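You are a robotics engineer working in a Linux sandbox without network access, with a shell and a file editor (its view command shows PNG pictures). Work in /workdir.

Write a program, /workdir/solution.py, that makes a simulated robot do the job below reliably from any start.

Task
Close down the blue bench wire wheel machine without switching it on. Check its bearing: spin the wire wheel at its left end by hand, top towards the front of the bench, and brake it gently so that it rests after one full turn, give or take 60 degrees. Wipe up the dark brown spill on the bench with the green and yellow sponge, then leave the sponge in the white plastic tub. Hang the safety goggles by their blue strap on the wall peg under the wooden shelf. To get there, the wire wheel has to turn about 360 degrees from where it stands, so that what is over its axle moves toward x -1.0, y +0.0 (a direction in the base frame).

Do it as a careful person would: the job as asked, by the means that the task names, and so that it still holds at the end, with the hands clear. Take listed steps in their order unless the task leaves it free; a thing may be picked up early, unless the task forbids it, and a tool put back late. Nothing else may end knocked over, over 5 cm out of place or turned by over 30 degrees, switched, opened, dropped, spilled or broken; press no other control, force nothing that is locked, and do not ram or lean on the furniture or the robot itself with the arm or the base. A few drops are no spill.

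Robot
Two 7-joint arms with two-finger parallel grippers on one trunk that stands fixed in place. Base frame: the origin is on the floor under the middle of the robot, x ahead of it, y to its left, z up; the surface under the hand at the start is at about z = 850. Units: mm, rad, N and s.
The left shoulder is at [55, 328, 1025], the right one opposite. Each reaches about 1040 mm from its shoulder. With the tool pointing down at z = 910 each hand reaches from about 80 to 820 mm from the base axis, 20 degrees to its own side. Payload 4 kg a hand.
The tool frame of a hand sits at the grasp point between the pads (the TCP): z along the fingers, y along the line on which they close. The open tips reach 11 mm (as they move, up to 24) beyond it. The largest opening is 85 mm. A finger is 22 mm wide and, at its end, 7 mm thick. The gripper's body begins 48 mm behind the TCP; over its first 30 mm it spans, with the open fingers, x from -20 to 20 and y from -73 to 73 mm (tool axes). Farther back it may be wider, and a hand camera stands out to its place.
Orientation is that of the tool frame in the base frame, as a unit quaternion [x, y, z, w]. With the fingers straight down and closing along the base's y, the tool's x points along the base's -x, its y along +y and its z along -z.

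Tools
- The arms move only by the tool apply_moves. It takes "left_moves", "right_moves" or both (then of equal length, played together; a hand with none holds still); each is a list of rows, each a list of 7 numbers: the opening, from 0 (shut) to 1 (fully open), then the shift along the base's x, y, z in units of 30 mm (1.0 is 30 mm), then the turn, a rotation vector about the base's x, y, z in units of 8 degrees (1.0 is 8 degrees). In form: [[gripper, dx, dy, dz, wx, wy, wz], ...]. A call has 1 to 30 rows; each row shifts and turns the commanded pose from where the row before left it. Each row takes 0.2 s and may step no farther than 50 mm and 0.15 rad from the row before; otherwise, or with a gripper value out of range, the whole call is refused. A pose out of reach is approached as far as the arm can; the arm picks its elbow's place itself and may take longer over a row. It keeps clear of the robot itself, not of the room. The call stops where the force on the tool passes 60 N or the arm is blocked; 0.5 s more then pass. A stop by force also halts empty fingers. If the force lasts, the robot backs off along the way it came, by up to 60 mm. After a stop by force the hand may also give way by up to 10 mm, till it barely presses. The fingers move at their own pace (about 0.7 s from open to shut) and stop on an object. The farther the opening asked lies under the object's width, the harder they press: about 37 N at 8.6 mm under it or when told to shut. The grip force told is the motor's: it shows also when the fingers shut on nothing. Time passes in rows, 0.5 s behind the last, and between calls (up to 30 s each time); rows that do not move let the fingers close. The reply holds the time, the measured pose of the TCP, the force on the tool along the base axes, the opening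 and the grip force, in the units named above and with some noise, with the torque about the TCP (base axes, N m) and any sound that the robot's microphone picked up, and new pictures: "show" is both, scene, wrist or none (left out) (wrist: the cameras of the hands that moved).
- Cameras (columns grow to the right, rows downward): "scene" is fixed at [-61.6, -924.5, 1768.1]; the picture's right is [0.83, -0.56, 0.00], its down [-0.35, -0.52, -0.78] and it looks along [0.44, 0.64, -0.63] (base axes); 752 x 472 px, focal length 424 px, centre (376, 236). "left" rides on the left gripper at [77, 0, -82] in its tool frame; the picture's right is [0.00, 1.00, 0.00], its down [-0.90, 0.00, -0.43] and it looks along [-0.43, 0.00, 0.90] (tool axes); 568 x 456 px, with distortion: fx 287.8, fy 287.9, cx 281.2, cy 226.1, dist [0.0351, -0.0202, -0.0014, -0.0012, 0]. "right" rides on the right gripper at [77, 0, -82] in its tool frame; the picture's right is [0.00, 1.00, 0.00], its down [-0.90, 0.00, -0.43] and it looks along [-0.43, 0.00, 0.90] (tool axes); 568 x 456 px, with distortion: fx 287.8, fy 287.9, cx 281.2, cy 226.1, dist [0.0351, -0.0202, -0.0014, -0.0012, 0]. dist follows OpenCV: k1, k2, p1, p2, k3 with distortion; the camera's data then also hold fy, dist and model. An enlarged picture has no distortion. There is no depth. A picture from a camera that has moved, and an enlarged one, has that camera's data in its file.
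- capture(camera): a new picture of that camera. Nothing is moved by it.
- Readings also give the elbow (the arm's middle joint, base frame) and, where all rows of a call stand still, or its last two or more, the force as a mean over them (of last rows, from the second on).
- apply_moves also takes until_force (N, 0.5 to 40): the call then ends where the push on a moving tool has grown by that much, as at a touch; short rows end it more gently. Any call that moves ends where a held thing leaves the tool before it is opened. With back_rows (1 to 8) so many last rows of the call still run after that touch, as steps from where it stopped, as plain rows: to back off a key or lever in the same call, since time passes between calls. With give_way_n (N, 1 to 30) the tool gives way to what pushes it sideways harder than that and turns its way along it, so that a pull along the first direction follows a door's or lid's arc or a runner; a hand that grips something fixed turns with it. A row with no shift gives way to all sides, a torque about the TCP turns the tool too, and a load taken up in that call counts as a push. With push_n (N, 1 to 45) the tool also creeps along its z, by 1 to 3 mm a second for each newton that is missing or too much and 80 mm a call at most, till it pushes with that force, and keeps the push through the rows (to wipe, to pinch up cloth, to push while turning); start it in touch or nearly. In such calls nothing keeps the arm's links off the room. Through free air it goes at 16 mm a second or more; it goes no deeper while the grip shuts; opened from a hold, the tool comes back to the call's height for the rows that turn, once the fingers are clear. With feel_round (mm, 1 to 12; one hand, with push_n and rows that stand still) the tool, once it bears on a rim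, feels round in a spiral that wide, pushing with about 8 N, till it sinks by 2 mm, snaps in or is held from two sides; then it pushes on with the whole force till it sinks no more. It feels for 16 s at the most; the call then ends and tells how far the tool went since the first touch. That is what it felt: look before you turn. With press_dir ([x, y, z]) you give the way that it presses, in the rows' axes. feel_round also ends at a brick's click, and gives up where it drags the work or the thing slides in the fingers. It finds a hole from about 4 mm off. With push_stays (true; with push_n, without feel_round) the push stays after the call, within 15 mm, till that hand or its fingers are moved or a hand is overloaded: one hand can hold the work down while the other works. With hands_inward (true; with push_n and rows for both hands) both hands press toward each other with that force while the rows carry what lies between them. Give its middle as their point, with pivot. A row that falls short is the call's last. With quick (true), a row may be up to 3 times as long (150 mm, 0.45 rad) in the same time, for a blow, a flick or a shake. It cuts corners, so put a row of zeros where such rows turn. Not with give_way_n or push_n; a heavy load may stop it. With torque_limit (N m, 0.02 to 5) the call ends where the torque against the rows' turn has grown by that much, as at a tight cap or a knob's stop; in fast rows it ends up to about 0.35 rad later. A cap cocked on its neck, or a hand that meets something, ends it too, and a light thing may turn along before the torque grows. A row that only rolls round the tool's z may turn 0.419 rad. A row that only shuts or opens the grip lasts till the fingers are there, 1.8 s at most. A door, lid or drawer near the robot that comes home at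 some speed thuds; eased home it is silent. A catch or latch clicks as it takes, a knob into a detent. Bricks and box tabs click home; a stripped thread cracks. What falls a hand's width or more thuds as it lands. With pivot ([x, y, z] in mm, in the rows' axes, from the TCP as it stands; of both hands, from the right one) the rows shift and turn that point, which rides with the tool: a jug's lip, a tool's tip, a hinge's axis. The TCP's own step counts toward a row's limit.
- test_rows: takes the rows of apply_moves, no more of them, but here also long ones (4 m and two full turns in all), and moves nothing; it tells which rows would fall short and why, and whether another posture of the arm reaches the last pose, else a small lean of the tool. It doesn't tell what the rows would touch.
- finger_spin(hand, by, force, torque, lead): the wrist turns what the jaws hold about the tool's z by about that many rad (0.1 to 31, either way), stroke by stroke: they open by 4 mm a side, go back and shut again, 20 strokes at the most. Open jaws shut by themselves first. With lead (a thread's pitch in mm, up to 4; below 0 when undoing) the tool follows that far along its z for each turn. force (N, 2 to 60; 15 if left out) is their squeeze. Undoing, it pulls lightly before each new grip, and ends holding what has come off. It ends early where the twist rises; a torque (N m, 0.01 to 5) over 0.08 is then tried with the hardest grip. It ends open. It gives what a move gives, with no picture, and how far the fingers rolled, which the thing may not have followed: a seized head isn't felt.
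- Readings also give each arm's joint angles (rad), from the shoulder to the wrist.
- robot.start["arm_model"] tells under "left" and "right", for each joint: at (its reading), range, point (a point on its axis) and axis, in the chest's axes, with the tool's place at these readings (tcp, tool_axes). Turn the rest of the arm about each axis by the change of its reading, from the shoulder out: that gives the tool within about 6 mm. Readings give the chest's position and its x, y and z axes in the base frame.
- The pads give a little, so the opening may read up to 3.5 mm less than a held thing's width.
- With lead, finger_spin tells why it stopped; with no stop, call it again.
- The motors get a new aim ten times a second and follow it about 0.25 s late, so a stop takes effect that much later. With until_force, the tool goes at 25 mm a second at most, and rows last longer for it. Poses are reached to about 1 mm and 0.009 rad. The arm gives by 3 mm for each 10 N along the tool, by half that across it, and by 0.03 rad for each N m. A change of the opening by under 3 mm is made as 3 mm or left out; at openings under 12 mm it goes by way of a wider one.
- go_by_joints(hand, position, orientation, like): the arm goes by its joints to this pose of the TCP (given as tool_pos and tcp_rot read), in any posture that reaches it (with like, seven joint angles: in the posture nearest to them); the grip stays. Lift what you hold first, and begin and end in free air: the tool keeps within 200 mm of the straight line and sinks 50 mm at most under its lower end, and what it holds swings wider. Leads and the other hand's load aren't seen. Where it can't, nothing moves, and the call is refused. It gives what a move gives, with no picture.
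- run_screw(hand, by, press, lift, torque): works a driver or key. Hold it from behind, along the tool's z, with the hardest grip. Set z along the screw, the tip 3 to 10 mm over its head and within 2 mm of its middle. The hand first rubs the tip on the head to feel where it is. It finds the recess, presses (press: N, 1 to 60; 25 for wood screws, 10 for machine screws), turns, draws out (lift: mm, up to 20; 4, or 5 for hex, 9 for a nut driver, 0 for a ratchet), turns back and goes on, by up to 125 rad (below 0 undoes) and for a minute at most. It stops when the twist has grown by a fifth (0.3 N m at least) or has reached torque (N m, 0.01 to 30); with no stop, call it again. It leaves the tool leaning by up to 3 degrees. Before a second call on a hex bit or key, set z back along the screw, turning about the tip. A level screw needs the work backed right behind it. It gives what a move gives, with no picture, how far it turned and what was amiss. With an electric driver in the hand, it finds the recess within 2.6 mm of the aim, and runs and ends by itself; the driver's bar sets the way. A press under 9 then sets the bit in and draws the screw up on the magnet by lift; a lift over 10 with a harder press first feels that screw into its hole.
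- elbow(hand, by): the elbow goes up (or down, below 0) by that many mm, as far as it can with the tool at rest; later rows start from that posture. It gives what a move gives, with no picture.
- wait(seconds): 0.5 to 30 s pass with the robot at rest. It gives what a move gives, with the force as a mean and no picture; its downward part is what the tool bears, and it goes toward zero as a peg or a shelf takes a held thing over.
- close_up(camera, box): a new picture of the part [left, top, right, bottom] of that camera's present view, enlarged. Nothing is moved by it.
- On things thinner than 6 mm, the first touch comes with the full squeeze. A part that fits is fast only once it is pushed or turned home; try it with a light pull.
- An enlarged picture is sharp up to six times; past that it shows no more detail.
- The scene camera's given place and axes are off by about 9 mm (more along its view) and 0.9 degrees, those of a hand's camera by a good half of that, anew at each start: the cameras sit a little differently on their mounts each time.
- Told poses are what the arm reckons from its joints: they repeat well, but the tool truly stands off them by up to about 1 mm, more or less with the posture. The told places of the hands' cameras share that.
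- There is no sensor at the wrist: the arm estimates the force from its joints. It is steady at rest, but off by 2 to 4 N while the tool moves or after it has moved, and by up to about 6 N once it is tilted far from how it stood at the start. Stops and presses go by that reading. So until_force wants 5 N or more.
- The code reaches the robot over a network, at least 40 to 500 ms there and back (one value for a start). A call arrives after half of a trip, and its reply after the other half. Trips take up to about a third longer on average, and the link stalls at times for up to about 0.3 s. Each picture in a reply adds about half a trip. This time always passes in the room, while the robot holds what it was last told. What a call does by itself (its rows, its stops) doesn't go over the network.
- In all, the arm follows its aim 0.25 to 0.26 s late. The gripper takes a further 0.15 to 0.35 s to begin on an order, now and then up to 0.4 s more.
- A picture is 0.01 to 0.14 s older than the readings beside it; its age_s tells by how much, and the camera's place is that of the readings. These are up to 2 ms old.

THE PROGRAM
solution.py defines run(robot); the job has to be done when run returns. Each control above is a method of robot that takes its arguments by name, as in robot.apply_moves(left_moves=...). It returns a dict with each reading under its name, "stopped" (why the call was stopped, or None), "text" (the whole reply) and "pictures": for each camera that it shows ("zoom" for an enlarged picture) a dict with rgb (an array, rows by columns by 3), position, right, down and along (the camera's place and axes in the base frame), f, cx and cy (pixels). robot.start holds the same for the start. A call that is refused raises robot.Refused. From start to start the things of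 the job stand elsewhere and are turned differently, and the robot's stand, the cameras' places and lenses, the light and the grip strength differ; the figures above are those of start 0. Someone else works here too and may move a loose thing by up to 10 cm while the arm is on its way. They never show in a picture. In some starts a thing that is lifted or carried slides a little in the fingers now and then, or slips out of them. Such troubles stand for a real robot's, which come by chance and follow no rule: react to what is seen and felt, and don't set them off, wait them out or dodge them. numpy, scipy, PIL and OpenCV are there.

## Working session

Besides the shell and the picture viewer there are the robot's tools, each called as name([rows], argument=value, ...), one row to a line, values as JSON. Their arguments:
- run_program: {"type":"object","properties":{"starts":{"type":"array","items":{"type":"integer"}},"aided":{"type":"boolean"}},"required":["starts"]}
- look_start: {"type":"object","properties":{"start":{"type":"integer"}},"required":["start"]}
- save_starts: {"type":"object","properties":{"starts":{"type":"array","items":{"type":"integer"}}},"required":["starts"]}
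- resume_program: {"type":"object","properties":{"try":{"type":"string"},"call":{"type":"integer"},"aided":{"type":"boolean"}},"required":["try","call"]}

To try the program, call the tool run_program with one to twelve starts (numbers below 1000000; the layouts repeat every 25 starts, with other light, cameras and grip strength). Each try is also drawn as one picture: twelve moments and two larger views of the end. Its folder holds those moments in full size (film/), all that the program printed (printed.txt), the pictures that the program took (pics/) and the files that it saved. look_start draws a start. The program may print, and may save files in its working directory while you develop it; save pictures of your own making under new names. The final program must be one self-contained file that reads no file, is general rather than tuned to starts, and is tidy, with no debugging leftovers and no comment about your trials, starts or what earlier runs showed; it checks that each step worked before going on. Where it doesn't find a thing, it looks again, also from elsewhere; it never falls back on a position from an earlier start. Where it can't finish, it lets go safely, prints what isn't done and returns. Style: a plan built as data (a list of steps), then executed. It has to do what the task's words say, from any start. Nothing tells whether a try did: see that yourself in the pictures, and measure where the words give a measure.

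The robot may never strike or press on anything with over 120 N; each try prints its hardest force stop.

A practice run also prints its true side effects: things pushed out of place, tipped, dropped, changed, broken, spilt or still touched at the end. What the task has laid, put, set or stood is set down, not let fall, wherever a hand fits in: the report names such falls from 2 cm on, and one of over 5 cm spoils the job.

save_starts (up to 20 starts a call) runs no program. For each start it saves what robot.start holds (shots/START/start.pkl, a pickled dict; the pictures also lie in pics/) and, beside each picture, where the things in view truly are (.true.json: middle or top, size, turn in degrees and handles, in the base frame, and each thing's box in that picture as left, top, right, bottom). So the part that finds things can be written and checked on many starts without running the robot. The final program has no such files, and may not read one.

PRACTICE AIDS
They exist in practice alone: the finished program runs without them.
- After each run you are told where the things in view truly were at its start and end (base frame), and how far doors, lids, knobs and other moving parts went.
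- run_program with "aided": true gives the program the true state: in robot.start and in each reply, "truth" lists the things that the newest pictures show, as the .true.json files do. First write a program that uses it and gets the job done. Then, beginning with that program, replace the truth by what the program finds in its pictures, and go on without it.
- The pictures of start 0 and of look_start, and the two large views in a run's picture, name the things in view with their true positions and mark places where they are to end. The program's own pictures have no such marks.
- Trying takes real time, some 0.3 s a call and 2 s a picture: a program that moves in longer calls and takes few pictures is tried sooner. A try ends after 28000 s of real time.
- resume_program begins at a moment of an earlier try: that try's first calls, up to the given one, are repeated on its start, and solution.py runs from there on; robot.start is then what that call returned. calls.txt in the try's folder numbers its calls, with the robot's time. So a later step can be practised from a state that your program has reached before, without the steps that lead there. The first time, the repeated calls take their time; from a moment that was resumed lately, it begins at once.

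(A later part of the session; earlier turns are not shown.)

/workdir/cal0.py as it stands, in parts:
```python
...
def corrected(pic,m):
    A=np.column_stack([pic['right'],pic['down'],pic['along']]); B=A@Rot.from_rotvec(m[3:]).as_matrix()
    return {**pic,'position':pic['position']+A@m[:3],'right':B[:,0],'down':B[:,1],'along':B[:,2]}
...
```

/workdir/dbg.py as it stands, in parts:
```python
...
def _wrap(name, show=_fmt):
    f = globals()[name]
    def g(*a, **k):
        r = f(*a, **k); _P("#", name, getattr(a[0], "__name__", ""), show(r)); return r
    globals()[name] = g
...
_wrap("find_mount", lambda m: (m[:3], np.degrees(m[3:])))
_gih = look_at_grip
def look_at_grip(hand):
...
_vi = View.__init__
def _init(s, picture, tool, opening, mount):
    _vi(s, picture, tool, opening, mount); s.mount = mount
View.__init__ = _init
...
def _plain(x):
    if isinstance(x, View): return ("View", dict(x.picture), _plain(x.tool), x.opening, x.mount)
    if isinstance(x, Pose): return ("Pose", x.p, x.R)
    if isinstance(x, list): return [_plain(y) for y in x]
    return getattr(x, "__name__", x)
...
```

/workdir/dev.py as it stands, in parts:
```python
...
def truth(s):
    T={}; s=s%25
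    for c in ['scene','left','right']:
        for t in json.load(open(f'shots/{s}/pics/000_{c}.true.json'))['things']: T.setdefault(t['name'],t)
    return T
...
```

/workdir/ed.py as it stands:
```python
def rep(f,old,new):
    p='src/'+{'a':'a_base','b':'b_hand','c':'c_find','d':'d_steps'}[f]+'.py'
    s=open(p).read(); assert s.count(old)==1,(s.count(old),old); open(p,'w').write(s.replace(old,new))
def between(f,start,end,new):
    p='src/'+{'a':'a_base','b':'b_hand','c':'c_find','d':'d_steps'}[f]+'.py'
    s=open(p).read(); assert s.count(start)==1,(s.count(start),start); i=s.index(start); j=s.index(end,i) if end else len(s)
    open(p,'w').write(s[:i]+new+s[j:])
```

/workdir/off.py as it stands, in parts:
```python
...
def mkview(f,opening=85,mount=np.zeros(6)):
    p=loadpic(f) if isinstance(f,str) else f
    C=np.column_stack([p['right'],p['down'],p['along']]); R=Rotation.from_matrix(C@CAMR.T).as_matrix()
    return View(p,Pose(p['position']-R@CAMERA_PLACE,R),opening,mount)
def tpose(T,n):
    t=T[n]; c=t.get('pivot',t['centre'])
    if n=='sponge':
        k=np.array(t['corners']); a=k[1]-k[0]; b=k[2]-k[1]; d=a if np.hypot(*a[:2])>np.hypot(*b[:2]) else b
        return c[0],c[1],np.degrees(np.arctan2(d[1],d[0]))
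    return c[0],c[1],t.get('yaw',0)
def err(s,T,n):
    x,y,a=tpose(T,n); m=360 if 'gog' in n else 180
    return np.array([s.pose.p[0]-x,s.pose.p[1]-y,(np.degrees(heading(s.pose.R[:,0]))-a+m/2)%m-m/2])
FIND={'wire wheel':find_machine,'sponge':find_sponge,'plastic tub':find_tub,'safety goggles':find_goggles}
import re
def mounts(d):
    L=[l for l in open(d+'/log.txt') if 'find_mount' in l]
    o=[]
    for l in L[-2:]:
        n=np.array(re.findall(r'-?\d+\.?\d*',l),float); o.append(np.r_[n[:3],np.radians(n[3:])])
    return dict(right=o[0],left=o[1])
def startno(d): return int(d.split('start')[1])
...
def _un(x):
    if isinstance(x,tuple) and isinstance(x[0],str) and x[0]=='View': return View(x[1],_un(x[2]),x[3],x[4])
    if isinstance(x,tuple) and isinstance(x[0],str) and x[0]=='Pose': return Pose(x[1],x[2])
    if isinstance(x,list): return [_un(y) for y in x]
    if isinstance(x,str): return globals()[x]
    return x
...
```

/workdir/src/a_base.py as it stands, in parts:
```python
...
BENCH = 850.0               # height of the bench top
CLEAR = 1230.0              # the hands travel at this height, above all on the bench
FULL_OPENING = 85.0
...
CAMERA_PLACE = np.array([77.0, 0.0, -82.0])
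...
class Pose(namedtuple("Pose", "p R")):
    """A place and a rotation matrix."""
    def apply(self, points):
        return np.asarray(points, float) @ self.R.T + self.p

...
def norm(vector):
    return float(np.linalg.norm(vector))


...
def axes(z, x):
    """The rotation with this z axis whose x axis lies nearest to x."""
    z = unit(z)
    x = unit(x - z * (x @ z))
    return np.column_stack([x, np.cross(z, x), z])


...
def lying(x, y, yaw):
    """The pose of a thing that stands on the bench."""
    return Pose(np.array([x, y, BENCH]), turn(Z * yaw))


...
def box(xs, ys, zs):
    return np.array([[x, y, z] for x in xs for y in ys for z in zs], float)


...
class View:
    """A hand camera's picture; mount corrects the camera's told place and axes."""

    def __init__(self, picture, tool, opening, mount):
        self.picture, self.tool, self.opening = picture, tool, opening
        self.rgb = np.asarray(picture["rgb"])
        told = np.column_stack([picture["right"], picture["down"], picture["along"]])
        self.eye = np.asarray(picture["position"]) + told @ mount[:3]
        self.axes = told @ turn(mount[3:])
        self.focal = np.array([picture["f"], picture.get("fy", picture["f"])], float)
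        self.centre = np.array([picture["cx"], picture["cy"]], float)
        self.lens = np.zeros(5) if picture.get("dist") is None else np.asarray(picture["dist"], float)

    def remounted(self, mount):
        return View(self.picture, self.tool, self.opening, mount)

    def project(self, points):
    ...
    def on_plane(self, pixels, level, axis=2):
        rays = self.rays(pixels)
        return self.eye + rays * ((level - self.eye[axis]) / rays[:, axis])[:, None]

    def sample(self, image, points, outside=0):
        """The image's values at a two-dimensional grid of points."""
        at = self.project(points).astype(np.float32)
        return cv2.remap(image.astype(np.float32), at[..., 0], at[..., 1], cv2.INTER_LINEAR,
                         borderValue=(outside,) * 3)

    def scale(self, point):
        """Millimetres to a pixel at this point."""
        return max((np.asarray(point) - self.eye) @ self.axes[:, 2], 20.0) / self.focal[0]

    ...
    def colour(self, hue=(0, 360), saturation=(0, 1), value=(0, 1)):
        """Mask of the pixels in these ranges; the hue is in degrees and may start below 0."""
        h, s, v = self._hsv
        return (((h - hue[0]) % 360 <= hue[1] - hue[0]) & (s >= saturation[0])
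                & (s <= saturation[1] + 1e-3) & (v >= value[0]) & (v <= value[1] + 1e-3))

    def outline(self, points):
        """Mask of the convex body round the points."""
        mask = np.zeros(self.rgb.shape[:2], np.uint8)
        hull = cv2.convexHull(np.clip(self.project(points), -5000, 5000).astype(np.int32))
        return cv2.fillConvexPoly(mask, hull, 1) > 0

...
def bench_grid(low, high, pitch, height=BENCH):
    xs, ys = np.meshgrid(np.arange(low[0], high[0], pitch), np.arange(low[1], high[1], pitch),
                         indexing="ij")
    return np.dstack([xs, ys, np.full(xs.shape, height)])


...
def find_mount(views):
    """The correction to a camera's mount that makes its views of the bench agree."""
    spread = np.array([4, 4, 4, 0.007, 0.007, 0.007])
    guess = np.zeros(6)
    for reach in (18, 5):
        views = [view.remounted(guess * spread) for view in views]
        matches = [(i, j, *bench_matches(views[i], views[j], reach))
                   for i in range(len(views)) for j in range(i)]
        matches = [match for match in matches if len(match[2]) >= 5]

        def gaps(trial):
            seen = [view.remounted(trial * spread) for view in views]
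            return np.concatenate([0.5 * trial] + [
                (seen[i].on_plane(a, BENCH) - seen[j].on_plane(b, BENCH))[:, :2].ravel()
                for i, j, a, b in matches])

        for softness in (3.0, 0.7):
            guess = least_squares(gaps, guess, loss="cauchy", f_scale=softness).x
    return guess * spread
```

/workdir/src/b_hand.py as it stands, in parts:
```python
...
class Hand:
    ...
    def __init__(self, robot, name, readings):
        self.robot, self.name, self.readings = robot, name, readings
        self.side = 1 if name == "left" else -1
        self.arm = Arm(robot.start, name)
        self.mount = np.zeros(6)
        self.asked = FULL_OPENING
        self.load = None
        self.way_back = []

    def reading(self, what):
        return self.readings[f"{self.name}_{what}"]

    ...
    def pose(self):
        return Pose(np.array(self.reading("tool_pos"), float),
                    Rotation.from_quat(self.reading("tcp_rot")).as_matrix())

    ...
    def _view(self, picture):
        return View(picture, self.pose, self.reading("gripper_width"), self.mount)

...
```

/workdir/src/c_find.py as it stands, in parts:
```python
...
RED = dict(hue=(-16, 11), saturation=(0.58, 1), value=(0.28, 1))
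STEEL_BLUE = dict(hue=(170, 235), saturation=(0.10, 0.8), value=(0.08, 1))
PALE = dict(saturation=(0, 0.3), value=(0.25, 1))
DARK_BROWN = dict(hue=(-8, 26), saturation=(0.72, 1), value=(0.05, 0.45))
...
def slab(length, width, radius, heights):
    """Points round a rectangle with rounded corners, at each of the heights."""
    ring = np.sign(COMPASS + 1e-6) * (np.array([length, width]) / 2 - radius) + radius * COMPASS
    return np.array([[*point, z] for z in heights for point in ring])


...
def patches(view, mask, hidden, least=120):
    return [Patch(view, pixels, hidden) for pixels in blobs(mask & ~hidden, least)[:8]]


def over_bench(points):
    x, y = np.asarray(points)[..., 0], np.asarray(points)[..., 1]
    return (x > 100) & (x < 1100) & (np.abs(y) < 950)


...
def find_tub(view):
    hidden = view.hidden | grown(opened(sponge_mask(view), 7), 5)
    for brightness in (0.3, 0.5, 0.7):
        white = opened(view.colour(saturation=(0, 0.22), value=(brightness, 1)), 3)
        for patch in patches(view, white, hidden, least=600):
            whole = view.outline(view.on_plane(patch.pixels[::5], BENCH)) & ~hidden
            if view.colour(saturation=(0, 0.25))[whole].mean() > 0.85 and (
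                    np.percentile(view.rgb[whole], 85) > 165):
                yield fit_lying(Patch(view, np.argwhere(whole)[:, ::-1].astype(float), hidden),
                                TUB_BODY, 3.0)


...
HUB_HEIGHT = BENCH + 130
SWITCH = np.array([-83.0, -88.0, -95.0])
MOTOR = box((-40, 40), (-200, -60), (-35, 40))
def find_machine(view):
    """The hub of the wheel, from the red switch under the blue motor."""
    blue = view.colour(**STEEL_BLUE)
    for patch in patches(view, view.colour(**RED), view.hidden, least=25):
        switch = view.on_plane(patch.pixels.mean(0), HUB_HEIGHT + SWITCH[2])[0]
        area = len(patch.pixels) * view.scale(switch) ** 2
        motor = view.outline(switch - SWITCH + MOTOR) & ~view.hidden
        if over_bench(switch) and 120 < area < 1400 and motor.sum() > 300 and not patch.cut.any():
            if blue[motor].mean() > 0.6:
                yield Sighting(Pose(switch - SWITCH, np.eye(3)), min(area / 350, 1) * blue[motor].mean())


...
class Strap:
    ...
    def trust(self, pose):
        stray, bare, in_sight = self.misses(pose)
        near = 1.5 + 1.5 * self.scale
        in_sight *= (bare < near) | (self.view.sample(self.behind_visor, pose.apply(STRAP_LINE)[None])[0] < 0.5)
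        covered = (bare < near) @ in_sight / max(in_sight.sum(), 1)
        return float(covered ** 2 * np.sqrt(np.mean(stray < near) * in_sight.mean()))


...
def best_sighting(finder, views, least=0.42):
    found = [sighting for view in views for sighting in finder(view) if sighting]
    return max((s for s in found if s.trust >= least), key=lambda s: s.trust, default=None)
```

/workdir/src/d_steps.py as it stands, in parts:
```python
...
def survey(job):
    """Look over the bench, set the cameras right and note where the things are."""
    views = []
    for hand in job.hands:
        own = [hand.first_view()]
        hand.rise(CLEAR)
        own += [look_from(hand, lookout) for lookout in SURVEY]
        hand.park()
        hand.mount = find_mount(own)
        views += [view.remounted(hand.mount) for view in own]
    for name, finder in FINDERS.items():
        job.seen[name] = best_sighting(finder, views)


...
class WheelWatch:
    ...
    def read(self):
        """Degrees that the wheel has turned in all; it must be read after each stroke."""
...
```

View /workdir/v/m.png

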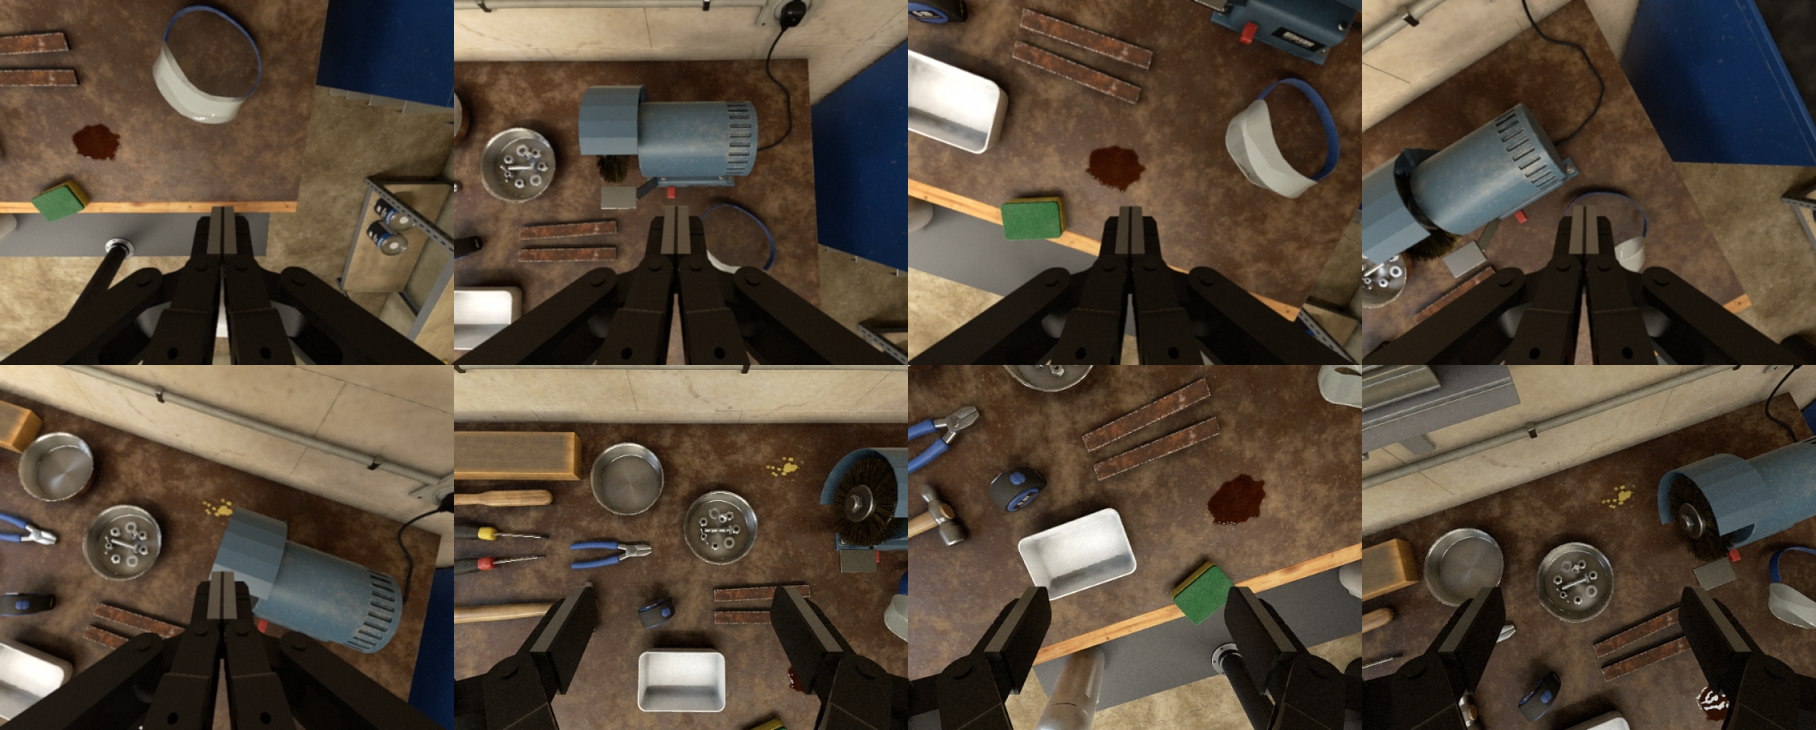

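```bash
cd /workdir && cat dev.py | head -40; ls runs | tr '\n' ' ' | cut -c1-2500; ls runs/027_start623 | head -40; ls runs/027_start623/pics | head -20
```

```text
import json,glob,cv2,numpy as np
def truth(s):
    T={}; s=s%25
    for c in ['scene','left','right']:
        for t in json.load(open(f'shots/{s}/pics/000_{c}.true.json'))['things']: T.setdefault(t['name'],t)
    return T
def loadpic(f):
    p={k:(np.array(v) if isinstance(v,list) else v) for k,v in json.load(open(f[:-4]+'.json')).items()}
    p['rgb']=cv2.imread(f)[:,:,::-1].copy(); return p
002_start1 004_start0 005_start0 006_start0 007_start0 008_start0 009_start11 009_start12 009_start16 009_start3 010_start0 011_start0 012_start0 013_start101 013_start103 013_start110 013_start112 013_start117 013_start121 014_start202 014_start203 014_start204 014_start205 014_start206 014_start207 014_start208 014_start209 014_start210 014_start213 014_start214 014_start220 015_start305 015_start306 015_start311 015_start313 015_start315 015_start317 015_start318 015_start319 015_start320 015_start322 015_start323 015_start324 016_start11 017_start405 017_start411 018_start400 018_start401 018_start402 018_start403 018_start404 018_start406 018_start407 018_start408 018_start409 018_start410 018_start412 018_start416 019_start3 020_start28 021_start3 022_start3 023_start0 024_start506 024_start510 024_start520 025_start1 026_start613 026_start614 026_start615 027_start606 027_start610 027_start617 027_start618 027_start619 027_start621 027_start622 027_start623 027_start624 
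calls.txt
d01_best.pkl
d02_best.pkl
d03_best.pkl
d04_best.pkl
d05_best.pkl
d06_best.pkl
d07_best.pkl
d08_best.pkl
d09_best.pkl
d10_best.pkl
d11_best.pkl
d12_best.pkl
d13_best.pkl
d14_best.pkl
d15_best.pkl
d16_best.pkl
d17_best.pkl
d18_best.pkl
d19_best.pkl
d20_best.pkl
d21_best.pkl
d22_foll.pkl
d23_foll.pkl
d24_foll.pkl
d25_foll.pkl
film
film.png
log.txt
pics
printed.txt
solution.py
000_left.json
000_left.png
000_right.json
000_right.png
000_scene.json
000_scene.png
004_right.json
004_right.png
006_right.json
006_right.png
010_right.json
010_right.png
017_left.json
017_left.png
019_left.json
019_left.png
023_left.json
023_left.png
030_right.json
030_right.png
```

```bash
cd /workdir && cat > t28.py <<'E'
from off import *
import pickle
rows=[]
for d in sorted(glob.glob('runs/0[12][0-9]_start*')):
    if not os.path.exists(d+'/log.txt'): continue
    try: M=mounts(d)
    except Exception: continue
    s=startno(d); T=truth(s); H=np.array(T['wire wheel']['pivot'])
    fs=sorted(f for f in glob.glob(d+'/pics/*.png') if f.endswith(('left.png','right.png')))
    for f in fs[:(24 if s==623 else 8)]:
        v=mkview(f,85,M['left' if 'left' in f else 'right'])
        blue=v.colour(**STEEL_BLUE)
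        rgb=cv2.GaussianBlur(v.rgb.astype(np.float32),(0,0),1)
        for patch in patches(v,v.colour(**RED),v.hidden,least=25):
            sw=v.on_plane(patch.pixels.mean(0),HUB_HEIGHT+SWITCH[2])[0]
            area=len(patch.pixels)*v.scale(sw)**2
            motor=v.outline(sw-SWITCH+MOTOR)&~v.hidden
            if over_bench(sw) and 120<area<1400 and motor.sum()>300 and not patch.cut.any():
                e=norm(sw-SWITCH-H)
                rows.append((f,e,area,motor.sum(),blue[motor].mean(),rgb[motor][::20],np.median(rgb[~v.hidden],0),sw))
pickle.dump(rows,open('v/mach.pkl','wb')); print(len(rows))
E
time python t28.py
cat > t29.py <<'E'
import pickle,numpy as np
rows=pickle.load(open('v/mach.pkl','rb'))
np.set_printoptions(precision=2,suppress=True,linewidth=200)
def feats(r):
    c=r[5]; R,G,B=c.T
    return [r[4], np.mean(B>R), np.mean(B>1.03*R), np.mean(B>0.95*R), np.mean((B>R)&(G>R)&(G>0.7*B)), np.median(B/(R+1)),np.median(G/(R+1))]
t=[r for r in rows if r[1]<25]; f=[r for r in rows if r[1]>=25]
F=np.array([feats(r) for r in t]); print(len(t),'true\n',np.percentile(F,[0,1,5,25,50,100],axis=0))
F=np.array([feats(r) for r in f]); print(len(f),'false\n',np.percentile(F,[50,90,99,100],axis=0))
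for r in sorted(f,key=lambda r:-feats(r)[1])[:12]: print(r[0][5:],round(r[1]),round(r[2]),r[3],np.array(feats(r)),r[7].round())
print()
for r in sorted(t,key=lambda r:feats(r)[1])[:8]: print(r[0][5:],round(r[1]),round(r[2]),r[3],np.array(feats(r)))
E
python t29.py
```

```text
244
118 true
 [[0.3  0.54 0.54 0.56 0.54 1.05 1.03]
 [0.41 0.59 0.59 0.6  0.59 1.08 1.07]
 [0.5  0.75 0.73 0.8  0.75 1.1  1.08]
 [0.82 0.97 0.95 0.99 0.97 1.22 1.14]
 [0.94 1.   0.99 1.   1.   1.29 1.18]
 [1.   1.   1.   1.   1.   2.07 1.59]]
126 false
 [[0.   0.   0.   0.   0.   0.5  0.75]
 [0.   0.   0.   0.   0.   0.58 0.8 ]
 [0.   0.   0.   0.01 0.   0.65 0.83]
 [0.   0.   0.   0.02 0.   0.66 0.84]]
010_start0/pics/000_left.png 761 406 3768 [0.   0.   0.   0.   0.   0.42 0.74] [605. 323. 885.]
010_start0/pics/000_left.png 839 400 4120 [0.   0.   0.   0.   0.   0.42 0.74] [600. 401. 885.]
010_start0/pics/019_left.png 756 436 9575 [0.   0.   0.   0.   0.   0.48 0.74] [626. 318. 885.]
010_start0/pics/019_left.png 838 144 10491 [0.   0.   0.   0.   0.   0.46 0.73] [623. 400. 885.]
011_start0/pics/000_left.png 761 405 3475 [0.   0.   0.   0.   0.   0.41 0.74] [605. 323. 885.]
011_start0/pics/000_left.png 839 400 3827 [0.   0.   0.   0.   0.   0.41 0.74] [599. 401. 885.]
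011_start0/pics/019_left.png 755 406 9482 [0.   0.   0.   0.   0.   0.48 0.74] [626. 317. 885.]
011_start0/pics/019_left.png 837 151 10396 [0.   0.   0.   0.   0.   0.46 0.73] [623. 399. 885.]
012_start0/pics/000_left.png 761 406 3769 [0.   0.   0.   0.   0.   0.42 0.74] [605. 323. 885.]
012_start0/pics/000_left.png 839 400 4121 [0.   0.   0.   0.   0.   0.42 0.74] [600. 400. 885.]
012_start0/pics/019_left.png 755 455 9449 [0.   0.   0.   0.   0.   0.48 0.74] [625. 317. 885.]
012_start0/pics/019_left.png 838 134 10407 [0.   0.   0.   0.   0.   0.46 0.73] [623. 400. 885.]

015_start319/pics/019_left.png 9 130 1636 [0.53 0.54 0.54 0.56 0.54 1.12 1.08]
027_start623/pics/019_left.png 8 129 1389 [0.45 0.59 0.59 0.59 0.59 1.23 1.17]
018_start401/pics/019_left.png 7 186 1799 [0.61 0.63 0.61 0.67 0.63 1.34 1.2 ]
015_start323/pics/019_left.png 7 173 1868 [0.67 0.69 0.68 0.69 0.69 1.24 1.16]
027_start619/pics/019_left.png 7 220 2137 [0.69 0.73 0.73 0.75 0.73 1.3  1.18]
013_start101/pics/019_left.png 4 230 2176 [0.71 0.74 0.73 0.75 0.74 1.21 1.13]
014_start204/pics/006_right.png 1 368 10019 [0.3  0.75 0.63 0.88 0.75 1.05 1.03]
013_start112/pics/019_left.png 5 415 3022 [0.75 0.8  0.8  0.8  0.8  1.33 1.18]
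real	0m9.221s
user	0m8.563s
sys	0m0.217s
```

```bash
cd /workdir && ls shots | tr '\n' ' '; python - <<'E'
from ed import *
rep('c','''STEEL_BLUE = dict(hue=(170, 235), saturation=(0.10, 0.8), value=(0.08, 1))
''','')
rep('c','''    blue = view.colour(**STEEL_BLUE)
    for patch in patches(view, view.colour(**RED)''','''    blue = view.rgb[..., 2] > 0.92 * view.rgb[..., 0]
    for patch in patches(view, view.colour(**RED)''')
rep('c','''            if blue[motor].mean() > 0.6:
''','''            if blue[motor].mean() > 0.5:
''')
E
cat > t30.py <<'E'
from off import *
import pickle
out=[]
for d in sorted(glob.glob('runs/0[12][0-9]_start*')):
    s=startno(d)
    for side in ('left','right'):
        f=d+f'/pics/000_{side}.png'
        if not os.path.exists(f): continue
        v=mkview(f); T=truth(s); H=np.array(T['wire wheel']['pivot'])
        g=bench_grid((H[0]-400,H[1]-400),(H[0]+100,H[1]+900),4)
        ok=v.sample(v.hidden,g,outside=1)==0
        c=v.sample(v.rgb,g)[ok]
        if len(c)>300: m=np.median(c,0); out.append((s,side,m[1],np.median(c[:,0]/(c[:,1]+1)),np.median(c[:,2]/(c[:,1]+1))))
out={(o[0],o[1]):o for o in out}.values()
A=np.array([o[2:] for o in out]); np.set_printoptions(precision=2)
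print(len(A)); print(np.percentile(A,[0,2,10,50,90,98,100],axis=0))
print([ (o[0],o[1],round(o[3],2),round(o[4],2)) for o in sorted(out,key=lambda o:o[4]/o[3])[:6]])
print([ (o[0],o[1],round(o[3],2),round(o[4],2)) for o in sorted(out,key=lambda o:-o[4]/o[3])[:6]])
E
python t30.py
```

```text
0 1 10 11 12 13 14 15 16 17 18 19 2 20 21 22 23 24 3 4 5 6 7 8 9 128
[[37.83  1.13  0.63]
 [53.7   1.23  0.64]
 [57.92  1.26  0.67]
 [68.74  1.32  0.72]
 [84.08  1.4   0.77]
 [90.22  1.43  0.8 ]
 [93.21  1.48  0.82]]
[(322, 'right', np.float32(1.44), np.float32(0.65)), (3, 'right', np.float32(1.42), np.float32(0.64)), (117, 'right', np.float32(1.4), np.float32(0.64)), (204, 'left', np.float32(1.47), np.float32(0.67)), (405, 'left', np.float32(1.39), np.float32(0.63)), (204, 'right', np.float32(1.48), np.float32(0.67))]
[(411, 'left', np.float32(1.13), np.float32(0.82)), (220, 'right', np.float32(1.15), np.float32(0.8)), (205, 'right', np.float32(1.22), np.float32(0.8)), (317, 'right', np.float32(1.23), np.float32(0.8)), (613, 'right', np.float32(1.27), np.float32(0.81)), (621, 'left', np.float32(1.26), np.float32(0.8))]
```

save_starts(starts=[9000,9001,9002,9003,9004,9005,9006,9007,9008,9009,9010,9011,9012,9013,9014,9015,9016,9017,9018,9019])

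```text
shots/9000: start.pkl, pics/000_scene.true.json, pics/000_right.true.json, pics/000_left.true.json
shots/9001: start.pkl, pics/000_scene.true.json, pics/000_right.true.json, pics/000_left.true.json
shots/9002: start.pkl, pics/000_scene.true.json, pics/000_right.true.json, pics/000_left.true.json
shots/9003: start.pkl, pics/000_scene.true.json, pics/000_right.true.json, pics/000_left.true.json
shots/9004: start.pkl, pics/000_scene.true.json, pics/000_right.true.json, pics/000_left.true.json
shots/9005: start.pkl, pics/000_scene.true.json, pics/000_right.true.json, pics/000_left.true.json
shots/9006: start.pkl, pics/000_scene.true.json, pics/000_right.true.json, pics/000_left.true.json
shots/9007: start.pkl, pics/000_scene.true.json, pics/000_right.true.json, pics/000_left.true.json
shots/9008: start.pkl, pics/000_scene.true.json, pics/000_right.true.json, pics/000_left.true.json
shots/9009: start.pkl, pics/000_scene.true.json, pics/000_right.true.json, pics/000_left.true.json
shots/9010: start.pkl, pics/000_scene.true.json, pics/000_right.true.json, pics/000_left.true.json
shots/9011: start.pkl, pics/000_scene.true.json, pics/000_right.true.json, pics/000_left.true.json
shots/9012: start.pkl, pics/000_scene.true.json, pics/000_right.true.json, pics/000_left.true.json
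shots/9013: start.pkl, pics/000_scene.true.json, pics/000_right.true.json, pics/000_left.true.json
shots/9014: start.pkl, pics/000_scene.true.json, pics/000_right.true.json, pics/000_left.true.json
shots/9015: start.pkl, pics/000_scene.true.json, pics/000_right.true.json, pics/000_left.true.json
shots/9016: start.pkl, pics/000_scene.true.json, pics/000_right.true.json, pics/000_left.true.json
shots/9017: start.pkl, pics/000_scene.true.json, pics/000_right.true.json, pics/000_left.true.json
shots/9018: start.pkl, pics/000_scene.true.json, pics/000_right.true.json, pics/000_left.true.json
shots/9019: start.pkl, pics/000_scene.true.json, pics/000_right.true.json, pics/000_left.true.json
```

```bash
cd /workdir && nproc && cat > t31.py <<'E'
"""survey finders under recast colours"""
from off import *
import sys
from multiprocessing import Pool
def ratios(vs,H):
    c=[]
    for v in vs:
        g=bench_grid((H[0]-400,H[1]-400),(H[0]+100,H[1]+900),4); c.append(v.sample(v.rgb,g)[v.sample(v.hidden,g,outside=1)==0])
    c=np.vstack(c); return np.median(c[:,0]/(c[:,1]+1)),np.median(c[:,2]/(c[:,1]+1)),np.median(c[:,1])
def recast(v,g):
    p=dict(v.picture); p['rgb']=np.clip(p['rgb']*g,0,255).astype(np.uint8); w=View(p,v.tool,v.opening,np.zeros(6)); w.eye,w.axes=v.eye,v.axes; return w
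TG=[None,(1.32,.72,69),(1.52,.61,69),(1.10,.85,69),(1.46,.80,69),(1.2,.62,69),(1.32,.72,40),(1.32,.72,100)]
def one(d):
    cv2.setNumThreads(1)
    M=mounts(d); T=truth(startno(d)); H=np.array(T['wire wheel']['pivot'])
    fs=sorted(f for f in glob.glob(d+'/pics/*.png') if f.endswith(('left.png','right.png')))[:8]
    V={s:[mkview(f,85,M[s]) for f in fs if s in f] for s in M}; Rr={s:ratios(V[s],H) for s in V}
    res=[]
    for t in TG:
        vs=[v if t is None else recast(v,np.array([t[0]/Rr[s][0],1,t[1]/Rr[s][1]])*t[2]/Rr[s][2]) for s in V for v in V[s]]
        r=[]
        for n,f in FIND.items():
            s=best_sighting(f,vs); r.append((s.trust,norm(err(s,T,n)[:2])) if s else (0,0))
        s=best_sighting(find_spill,vs); r.append((s.trust,norm(s.pose.p[:2]-H[:2]-[-329,28])) if s else (0,0))
        res.append(r)
    return res,Rr
if __name__=='__main__':
    ds=sorted(glob.glob('runs/02[67]_start*')+glob.glob('runs/018_start*'))
    with Pool(4) as p: R=p.map(one,ds)
    print(np.median([list(r[1].values()) for r in R],axis=(0,1)).round(2).tolist())
    A=np.array([r[0] for r in R])
    for i,t in enumerate(TG):
        print(t,' | '.join(f"{n[:6]} miss {(A[:,i,k,0]==0).sum()} mintrust {A[:,i,k,0][A[:,i,k,0]>0].min(initial=9):.2f} maxerr {A[:,i,k,1].max():.0f}" for k,n in enumerate(list(FIND)+['spill'])))
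E
time OMP_NUM_THREADS=1 python t31.py
```

```text
2
Still running in the background as job /tmp/bash_jobs.1000/a174f653578b (pid 6529).
numpy/_core/fromnumeric.py:3860: RuntimeWarning: Mean of empty slice.
  return _methods._mean(a, axis=axis, dtype=dtype,
numpy/_core/_methods.py:144: RuntimeWarning: invalid value encountered in scalar divide
  ret = ret.dtype.type(ret / rcount)
numpy/_core/fromnumeric.py:3860: RuntimeWarning: Mean of empty slice.
  return _methods._mean(a, axis=axis, dtype=dtype,
numpy/_core/_methods.py:144: RuntimeWarning: invalid value encountered in scalar divide
  ret = ret.dtype.type(ret / rcount)
numpy/_core/fromnumeric.py:3860: RuntimeWarning: Mean of empty slice.
  return _methods._mean(a, axis=axis, dtype=dtype,
numpy/_core/_methods.py:144: RuntimeWarning: invalid value encountered in scalar divide
  ret = ret.dtype.type(ret / rcount)
numpy/_core/fromnumeric.py:3860: RuntimeWarning: Mean of empty slice.
  return _methods._mean(a, axis=axis, dtype=dtype,
numpy/_core/_methods.py:144: RuntimeWarning: invalid value encountered in scalar divide
  ret = ret.dtype.type(ret / rcount)
```

```bash
cat /tmp/bash_jobs.1000/a174f653578b/stdout
```

```text
2
[1.2699999809265137, 0.7799999713897705, 76.4800033569336]
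None wire w miss 0 mintrust 0.59 maxerr 5 | sponge miss 0 mintrust 0.90 maxerr 3 | plasti miss 0 mintrust 0.78 maxerr 3 | safety miss 0 mintrust 0.60 maxerr 5 | spill miss 0 mintrust 0.96 maxerr 8
(1.32, 0.72, 69) wire w miss 0 mintrust 0.86 maxerr 4 | sponge miss 0 mintrust 0.90 maxerr 3 | plasti miss 0 mintrust 0.69 maxerr 5 | safety miss 0 mintrust 0.68 maxerr 4 | spill miss 0 mintrust 0.96 maxerr 8
(1.52, 0.61, 69) wire w miss 12 mintrust 0.56 maxerr 3 | sponge miss 0 mintrust 0.53 maxerr 6 | plasti miss 24 mintrust 9.00 maxerr 0 | safety miss 7 mintrust 0.48 maxerr 8 | spill miss 0 mintrust 0.96 maxerr 8
(1.1, 0.85, 69) wire w miss 10 mintrust 0.42 maxerr 4 | sponge miss 0 mintrust 0.91 maxerr 3 | plasti miss 10 mintrust 0.70 maxerr 3 | safety miss 0 mintrust 0.57 maxerr 4 | spill miss 0 mintrust 0.95 maxerr 9
(1.46, 0.8, 69) wire w miss 0 mintrust 0.97 maxerr 6 | sponge miss 0 mintrust 0.91 maxerr 3 | plasti miss 0 mintrust 0.69 maxerr 4 | safety miss 0 mintrust 0.60 maxerr 5 | spill miss 0 mintrust 0.96 maxerr 7
(1.2, 0.62, 69) wire w miss 4 mintrust 0.45 maxerr 5 | sponge miss 0 mintrust 0.84 maxerr 3 | plasti miss 4 mintrust 0.44 maxerr 5 | safety miss 0 mintrust 0.62 maxerr 8 | spill miss 0 mintrust 0.96 maxerr 8
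(1.32, 0.72, 40) wire w miss 0 mintrust 0.74 maxerr 5 | sponge miss 0 mintrust 0.90 maxerr 3 | plasti miss 24 mintrust 9.00 maxerr 0 | safety miss 1 mintrust 0.67 maxerr 3 | spill miss 0 mintrust 0.96 maxerr 8
(1.32, 0.72, 100) wire w miss 0 mintrust 0.86 maxerr 4 | sponge miss 0 mintrust 0.90 maxerr 3 | plasti miss 0 mintrust 0.48 maxerr 4 | safety miss 0 mintrust 0.68 maxerr 4 | spill miss 0 mintrust 0.97 maxerr 7
```

```bash
cd /workdir && cat > t32.py <<'E'
from off import *
np.set_printoptions(precision=2)
def bench_colour(views):
    grid=bench_grid((420,-450),(800,550),4)
    c=np.vstack([v.sample(v.rgb,grid)[v.sample(v.hidden,grid,outside=1)==0] for v in views])
    r,g,b=c.T
    return np.median(c[(r>g)&(g>b)],0), np.median(c,0)
rows=[];per=[]
seen=set()
for d in sorted(glob.glob('runs/0[12][0-9]_start*')):
    s=startno(d)
    if s in seen or not os.path.exists(d+'/log.txt'): continue
    try: M=mounts(d)
    except Exception: continue
    T=truth(s); H=np.array(T['wire wheel']['pivot'])
    fs=sorted(f for f in glob.glob(d+'/pics/*.png') if f.endswith(('left.png','right.png')))[:8]
    if len(fs)<8: continue
    seen.add(s)
    for side in M:
        vs=[mkview(f,85,M[side]) for f in fs if side in f]
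        a,b=bench_colour(vs)
        x,y,yaw=tpose(T,'plastic tub'); tub=[]; mot=[]; gr=[]
        for v in vs:
            m=v.outline(lying(x,y,np.radians(yaw)).apply(slab(140,84,14,(45,))))&~v.hidden
            if m.sum()>1500: tub.append(v.rgb[m])
            m=v.outline(H+box((-20,20),(-170,-80),(30,40)))&~v.hidden
            if m.sum()>500: mot.append(v.rgb[m])
        tub=np.vstack(tub) if tub else None
        t=np.median(tub[tub.max(1)<245],0) if tub is not None else np.full(3,np.nan)
        m=np.median(np.vstack(mot),0) if mot else np.full(3,np.nan)
        rows.append((s,side=='left',*a,*t,*m,np.percentile(tub,85) if tub is not None else np.nan))
A=np.array(rows); np.save('v/cast.npy',A)
def st(n,x): print(n,np.nanpercentile(x,[0,5,50,95,100]),'sd%',(100*np.nanstd(np.log(x))).round(1))
for side in (0,1):
    B=A[A[:,1]==side]; print('side',side,len(B))
    st('bench G',B[:,3]); st('bench R/G',B[:,2]/B[:,3]); st('bench B/G',B[:,4]/B[:,3])
    k=5 if side else 8
    st('thing R/G',B[:,k]/B[:,k+1]); st('thing B/G',B[:,k+2]/B[:,k+1]); st('thing G',B[:,k+1])
    st('norm R/G',B[:,k]/B[:,k+1]/(B[:,2]/B[:,3])); st('norm B/G',B[:,k+2]/B[:,k+1]/(B[:,4]/B[:,3])); st('norm G',B[:,k+1]/B[:,3])
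    if side: st('tub85',B[:,11]); st('tub85 norm',B[:,11]/B[:,3])
E
python t32.py 2>&1 | grep -v Warn
```

```text
side 0 60
bench G [44.5  54.67 67.82 87.37 93.64] sd% 15.1
bench R/G [1.16 1.26 1.33 1.44 1.47] sd% 4.2
bench B/G [0.62 0.69 0.76 0.83 0.85] sd% 6.0
thing R/G [0.73 0.8  0.85 0.9  0.96] sd% 4.5
thing B/G [1.   1.01 1.07 1.15 1.21] sd% 4.2
thing G [ 70.   83.9 110.  136.2 148. ] sd% 15.2
norm R/G [0.6  0.61 0.64 0.66 0.66] sd% 2.5
norm B/G [1.35 1.37 1.42 1.49 1.63] sd% 3.2
norm G [1.3  1.39 1.57 1.9  2.03] sd% 9.8
side 1 60
bench G [50.44 55.65 67.61 85.44 98.97] sd% 14.3
bench R/G [1.15 1.25 1.33 1.4  1.48] sd% 3.8
bench B/G [0.67 0.7  0.76 0.82 0.85] sd% 5.3
thing R/G [0.88 0.97 1.   1.06 1.11] sd% 3.3
thing B/G [0.92 0.95 1.   1.04 1.08] sd% 3.1
thing G [140.   177.95 199.5  217.   229.  ] sd% 7.9
norm R/G [0.73 0.74 0.75 0.77 0.77] sd% 1.4
norm B/G [1.25 1.27 1.32 1.38 1.46] sd% 3.0
norm G [2.07 2.17 2.95 3.48 3.58] sd% 13.5
tub85 [190.   204.95 236.   255.   255.  ] sd% 7.1
tub85 norm [2.58 2.99 3.49 3.9  3.98] sd% 9.3
```

```bash
cd /workdir && cp -r src src_bak1 && python - <<'E'
from ed import *
rep('a','''    """A hand camera's picture; mount corrects the camera's told place and axes."""

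    def __init__(self, picture, tool, opening, mount):
        self.picture, self.tool, self.opening = picture, tool, opening
        self.rgb = np.asarray(picture["rgb"])
''','''    """A hand camera's picture; mount corrects its told place and axes, and gains its colour cast."""

    def __init__(self, picture, tool, opening, mount, gains=1.0):
        self.picture, self.tool, self.opening, self.gains = picture, tool, opening, gains
''')
rep('a','''    def remounted(self, mount):
        return View(self.picture, self.tool, self.opening, mount)
''','''    def corrected(self, mount, gains=1.0):
        return View(self.picture, self.tool, self.opening, mount, gains)

    @cached_property
    def rgb(self):
        return np.clip(np.asarray(self.picture["rgb"]) * self.gains + 0.5, 0, 255).astype(np.uint8)
''')
rep('a','self.picture, self.tool, self.opening, self.gains = picture, tool, opening, gains','self.picture, self.tool, self.opening, self.gains = picture, tool, opening, gains')
rep('a','views = [view.remounted(guess * spread)','views = [view.corrected(guess * spread)')
rep('a','seen = [view.remounted(trial * spread)','seen = [view.corrected(trial * spread)')
rep('a','''    return guess * spread
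''','''    return guess * spread


def find_gains(views):
    """The gains for red, green and blue that give the bench top its own colour in a camera's views."""
    grid = bench_grid((420, -450), (800, 550), 4.0)
    colours = np.vstack([view.sample(view.rgb, grid)[view.sample(view.hidden, grid, outside=1) == 0]
                         for view in views])
    brown = np.median(colours[np.all(np.diff(colours) < 0, axis=1)], axis=0)
    return np.clip(BENCH_COLOUR * brown[1] / brown, 0.8, 1.25)
''')
rep('a','''CLEAR = 1230.0 ''','''BENCH_COLOUR = np.array([1.33, 1.0, 0.76])     # its red and blue, to its green
CLEAR = 1230.0 ''')
rep('b','''        self.mount = np.zeros(6)
''','''        self.mount, self.gains = np.zeros(6), 1.0
''')
rep('b','self.reading("gripper_width"), self.mount)','self.reading("gripper_width"), self.mount, self.gains)')
rep('d','''        hand.mount = find_mount(own)
        views += [view.remounted(hand.mount) for view in own]
''','''        own = [view.corrected(np.zeros(6)) for view in own]
        hand.mount, hand.gains = find_mount(own), find_gains(own)
        views += [view.corrected(hand.mount, hand.gains) for view in own]
''')
s=open('dbg.py').read()
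s=s.replace('''def _init(s, picture, tool, opening, mount):
    _vi(s, picture, tool, opening, mount); s.mount = mount''','''def _init(s, picture, tool, opening, mount, gains=1.0):
    _vi(s, picture, tool, opening, mount, gains); s.mount = mount''').replace('x.opening, x.mount)','x.opening, x.mount, x.gains)')
s=s.replace('_gih = look_at_grip','_wrap("find_gains", lambda g: (100 * g))\n_gih = look_at_grip')
open('dbg.py','w').write(s)
s=open('off.py').read()
s=s.replace('return View(x[1],_un(x[2]),x[3],x[4])','return View(x[1],_un(x[2]),*x[3:])').replace('    return View(p,Pose(p[\'position\']-R@CAMERA_PLACE,R),opening,mount)','    v=View(p,Pose(p[\'position\']-R@CAMERA_PLACE,R),opening,mount); v.mount=mount; return v')
open('off.py','w').write(s)
E
cat > t33.py <<'E'
from off import *
import warnings; warnings.simplefilter('error')
import traceback
d='runs/027_start621'; M=mounts(d)
for f in sorted(f for f in glob.glob(d+'/pics/*.png') if f.endswith(('left.png','right.png')))[:8]:
    v=mkview(f,85,M['left' if 'left' in f else 'right'])
    for fn in (*FIND.values(),find_spill):
        try: list(fn(v))
        except RuntimeWarning: print(f,fn.__name__,[ (x.name,x.line) for x in traceback.extract_tb(__import__('sys').exc_info()[2]) if x.filename=='<string>'],[x.lineno for x in traceback.extract_tb(__import__('sys').exc_info()[2]) if x.filename=='<string>'])
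E
python t33.py
```

```text
Exception ignored in: <_io.FileIO name='runs/027_start621/log.txt' mode='rb' closefd=True>
Traceback (most recent call last):
  File "/workdir/off.py", line 23, in mounts
    L=[l for l in open(d+'/log.txt') if 'find_mount' in l]
ResourceWarning: unclosed file <_io.TextIOWrapper name='runs/027_start621/log.txt' mode='r' encoding='UTF-8'>
Exception ignored in: <_io.FileIO name='runs/027_start621/pics/000_left.json' mode='rb' closefd=True>
Traceback (most recent call last):
  File "/workdir/dev.py", line 8, in loadpic
    p={k:(np.array(v) if isinstance(v,list) else v) for k,v in json.load(open(f[:-4]+'.json')).items()}
ResourceWarning: unclosed file <_io.TextIOWrapper name='runs/027_start621/pics/000_left.json' mode='r' encoding='UTF-8'>
Exception ignored in: <_io.FileIO name='runs/027_start621/pics/000_right.json' mode='rb' closefd=True>
Traceback (most recent call last):
  File "/workdir/dev.py", line 8, in loadpic
    p={k:(np.array(v) if isinstance(v,list) else v) for k,v in json.load(open(f[:-4]+'.json')).items()}
ResourceWarning: unclosed file <_io.TextIOWrapper name='runs/027_start621/pics/000_right.json' mode='r' encoding='UTF-8'>
Exception ignored in: <_io.FileIO name='runs/027_start621/pics/004_right.json' mode='rb' closefd=True>
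Traceback (most recent call last):
  File "/workdir/dev.py", line 8, in loadpic
    p={k:(np.array(v) if isinstance(v,list) else v) for k,v in json.load(open(f[:-4]+'.json')).items()}
ResourceWarning: unclosed file <_io.TextIOWrapper name='runs/027_start621/pics/004_right.json' mode='r' encoding='UTF-8'>
Exception ignored in: <_io.FileIO name='runs/027_start621/pics/006_right.json' mode='rb' closefd=True>
Traceback (most recent call last):
  File "/workdir/dev.py", line 8, in loadpic
    p={k:(np.array(v) if isinstance(v,list) else v) for k,v in json.load(open(f[:-4]+'.json')).items()}
ResourceWarning: unclosed file <_io.TextIOWrapper name='runs/027_start621/pics/006_right.json' mode='r' encoding='UTF-8'>
Exception ignored in: <_io.FileIO name='runs/027_start621/pics/010_right.json' mode='rb' closefd=True>
Traceback (most recent call last):
  File "/workdir/dev.py", line 8, in loadpic
    p={k:(np.array(v) if isinstance(v,list) else v) for k,v in json.load(open(f[:-4]+'.json')).items()}
ResourceWarning: unclosed file <_io.TextIOWrapper name='runs/027_start621/pics/010_right.json' mode='r' encoding='UTF-8'>
Exception ignored in: <_io.FileIO name='runs/027_start621/pics/017_left.json' mode='rb' closefd=True>
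Traceback (most recent call last):
  File "/workdir/dev.py", line 8, in loadpic
    p={k:(np.array(v) if isinstance(v,list) else v) for k,v in json.load(open(f[:-4]+'.json')).items()}
ResourceWarning: unclosed file <_io.TextIOWrapper name='runs/027_start621/pics/017_left.json' mode='r' encoding='UTF-8'>
Exception ignored in: <_io.FileIO name='runs/027_start621/pics/019_left.json' mode='rb' closefd=True>
Traceback (most recent call last):
  File "/workdir/dev.py", line 8, in loadpic
    p={k:(np.array(v) if isinstance(v,list) else v) for k,v in json.load(open(f[:-4]+'.json')).items()}
ResourceWarning: unclosed file <_io.TextIOWrapper name='runs/027_start621/pics/019_left.json' mode='r' encoding='UTF-8'>
Exception ignored in: <_io.FileIO name='runs/027_start621/pics/023_left.json' mode='rb' closefd=True>
Traceback (most recent call last):
  File "/workdir/dev.py", line 8, in loadpic
    p={k:(np.array(v) if isinstance(v,list) else v) for k,v in json.load(open(f[:-4]+'.json')).items()}
ResourceWarning: unclosed file <_io.TextIOWrapper name='runs/027_start621/pics/023_left.json' mode='r' encoding='UTF-8'>
```

```bash
cd /workdir && python - <<'E'
from ed import *
rep('d','''        own = [view.corrected(np.zeros(6)) for view in own]
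''','')
rep('a','''    colours = np.vstack([view.sample(view.rgb, grid)[view.sample(view.hidden, grid, outside=1) == 0]
                         for view in views])
''','''    colours = np.vstack([view.sample(view.picture["rgb"], grid)[view.sample(view.hidden, grid, outside=1) == 0]
                         for view in views])
''')
rep('a','cv2.remap(image.astype(np.float32), at','cv2.remap(np.asarray(image, np.float32), at')
rep('c','''            if view.colour(saturation=(0, 0.25))[whole].mean() > 0.85 and (
                    np.percentile(view.rgb[whole], 85) > 165):''','''            if whole.any() and view.colour(saturation=(0, 0.25))[whole].mean() > 0.85 and (
                    np.percentile(view.rgb[whole], 85) > 165):''')
rep('c','''        return float(covered ** 2 * np.sqrt(np.mean(stray < near) * in_sight.mean()))''','''        explained = np.count_nonzero(stray < near) / max(len(stray), 1)
        return float(covered ** 2 * np.sqrt(explained * in_sight.mean()))''')
E
cat > t34.py <<'E'
"""survey finders with gains, on all saved surveys"""
from off import *
import sys,warnings
from multiprocessing import Pool
def one(d):
    cv2.setNumThreads(1); warnings.simplefilter('error',RuntimeWarning)
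    M=mounts(d); T=truth(startno(d)); H=np.array(T['wire wheel']['pivot'])
    fs=sorted(f for f in glob.glob(d+'/pics/*.png') if f.endswith(('left.png','right.png')))[:8]
    V={s:[mkview(f,85,M[s]) for f in fs if s in f] for s in M}
    G={s:find_gains(V[s]) for s in V}
    vs=[v.corrected(M[s],G[s]) for s in V for v in V[s]]
    r=[]
    for n,f in FIND.items():
        s=best_sighting(f,vs); r.append((s.trust,norm(err(s,T,n)[:2])) if s else (0,0))
    s=best_sighting(find_spill,vs); r.append((s.trust,norm(s.pose.p[:2]-H[:2]-[-329,28])) if s else (0,0))
    return r,G
if __name__=='__main__':
    ds=sorted(glob.glob('runs/02[467]_start*')+glob.glob('runs/01[34578]_start*'))
    with Pool(2) as p: R=p.map(one,ds)
    A=np.array([r[0] for r in R]); np.set_printoptions(precision=2)
    print(len(ds),np.percentile([g for r in R for g in r[1].values()],[0,50,100],axis=0))
    for k,n in enumerate(list(FIND)+['spill']):
        print(n,'trust',np.percentile(A[:,k,0],[0,5,50]),'err',np.percentile(A[:,k,1],[50,95,100]),ds[A[:,k,0].argmin()],ds[A[:,k,1].argmax()])
E
time OMP_NUM_THREADS=1 python t34.py
```

```text
59 [[0.9  1.   0.89]
 [1.   1.   1.  ]
 [1.16 1.   1.23]]
wire wheel trust [0.81 0.83 0.99] err [1.59 4.47 6.07] runs/014_start208 runs/014_start202
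sponge trust [0.91 0.92 0.94] err [1.61 3.3  4.47] runs/015_start315 runs/015_start323
plastic tub trust [0.71 0.79 0.92] err [1.46 2.8  4.47] runs/015_start313 runs/017_start411
safety goggles trust [0.57 0.7  1.  ] err [1.41 3.39 4.86] runs/015_start317 runs/027_start621
spill trust [0.55 0.96 0.98] err [2.3  6.99 7.73] runs/013_start112 runs/013_start117
real	4m6.886s
user	7m36.829s
sys	0m0.308s
```

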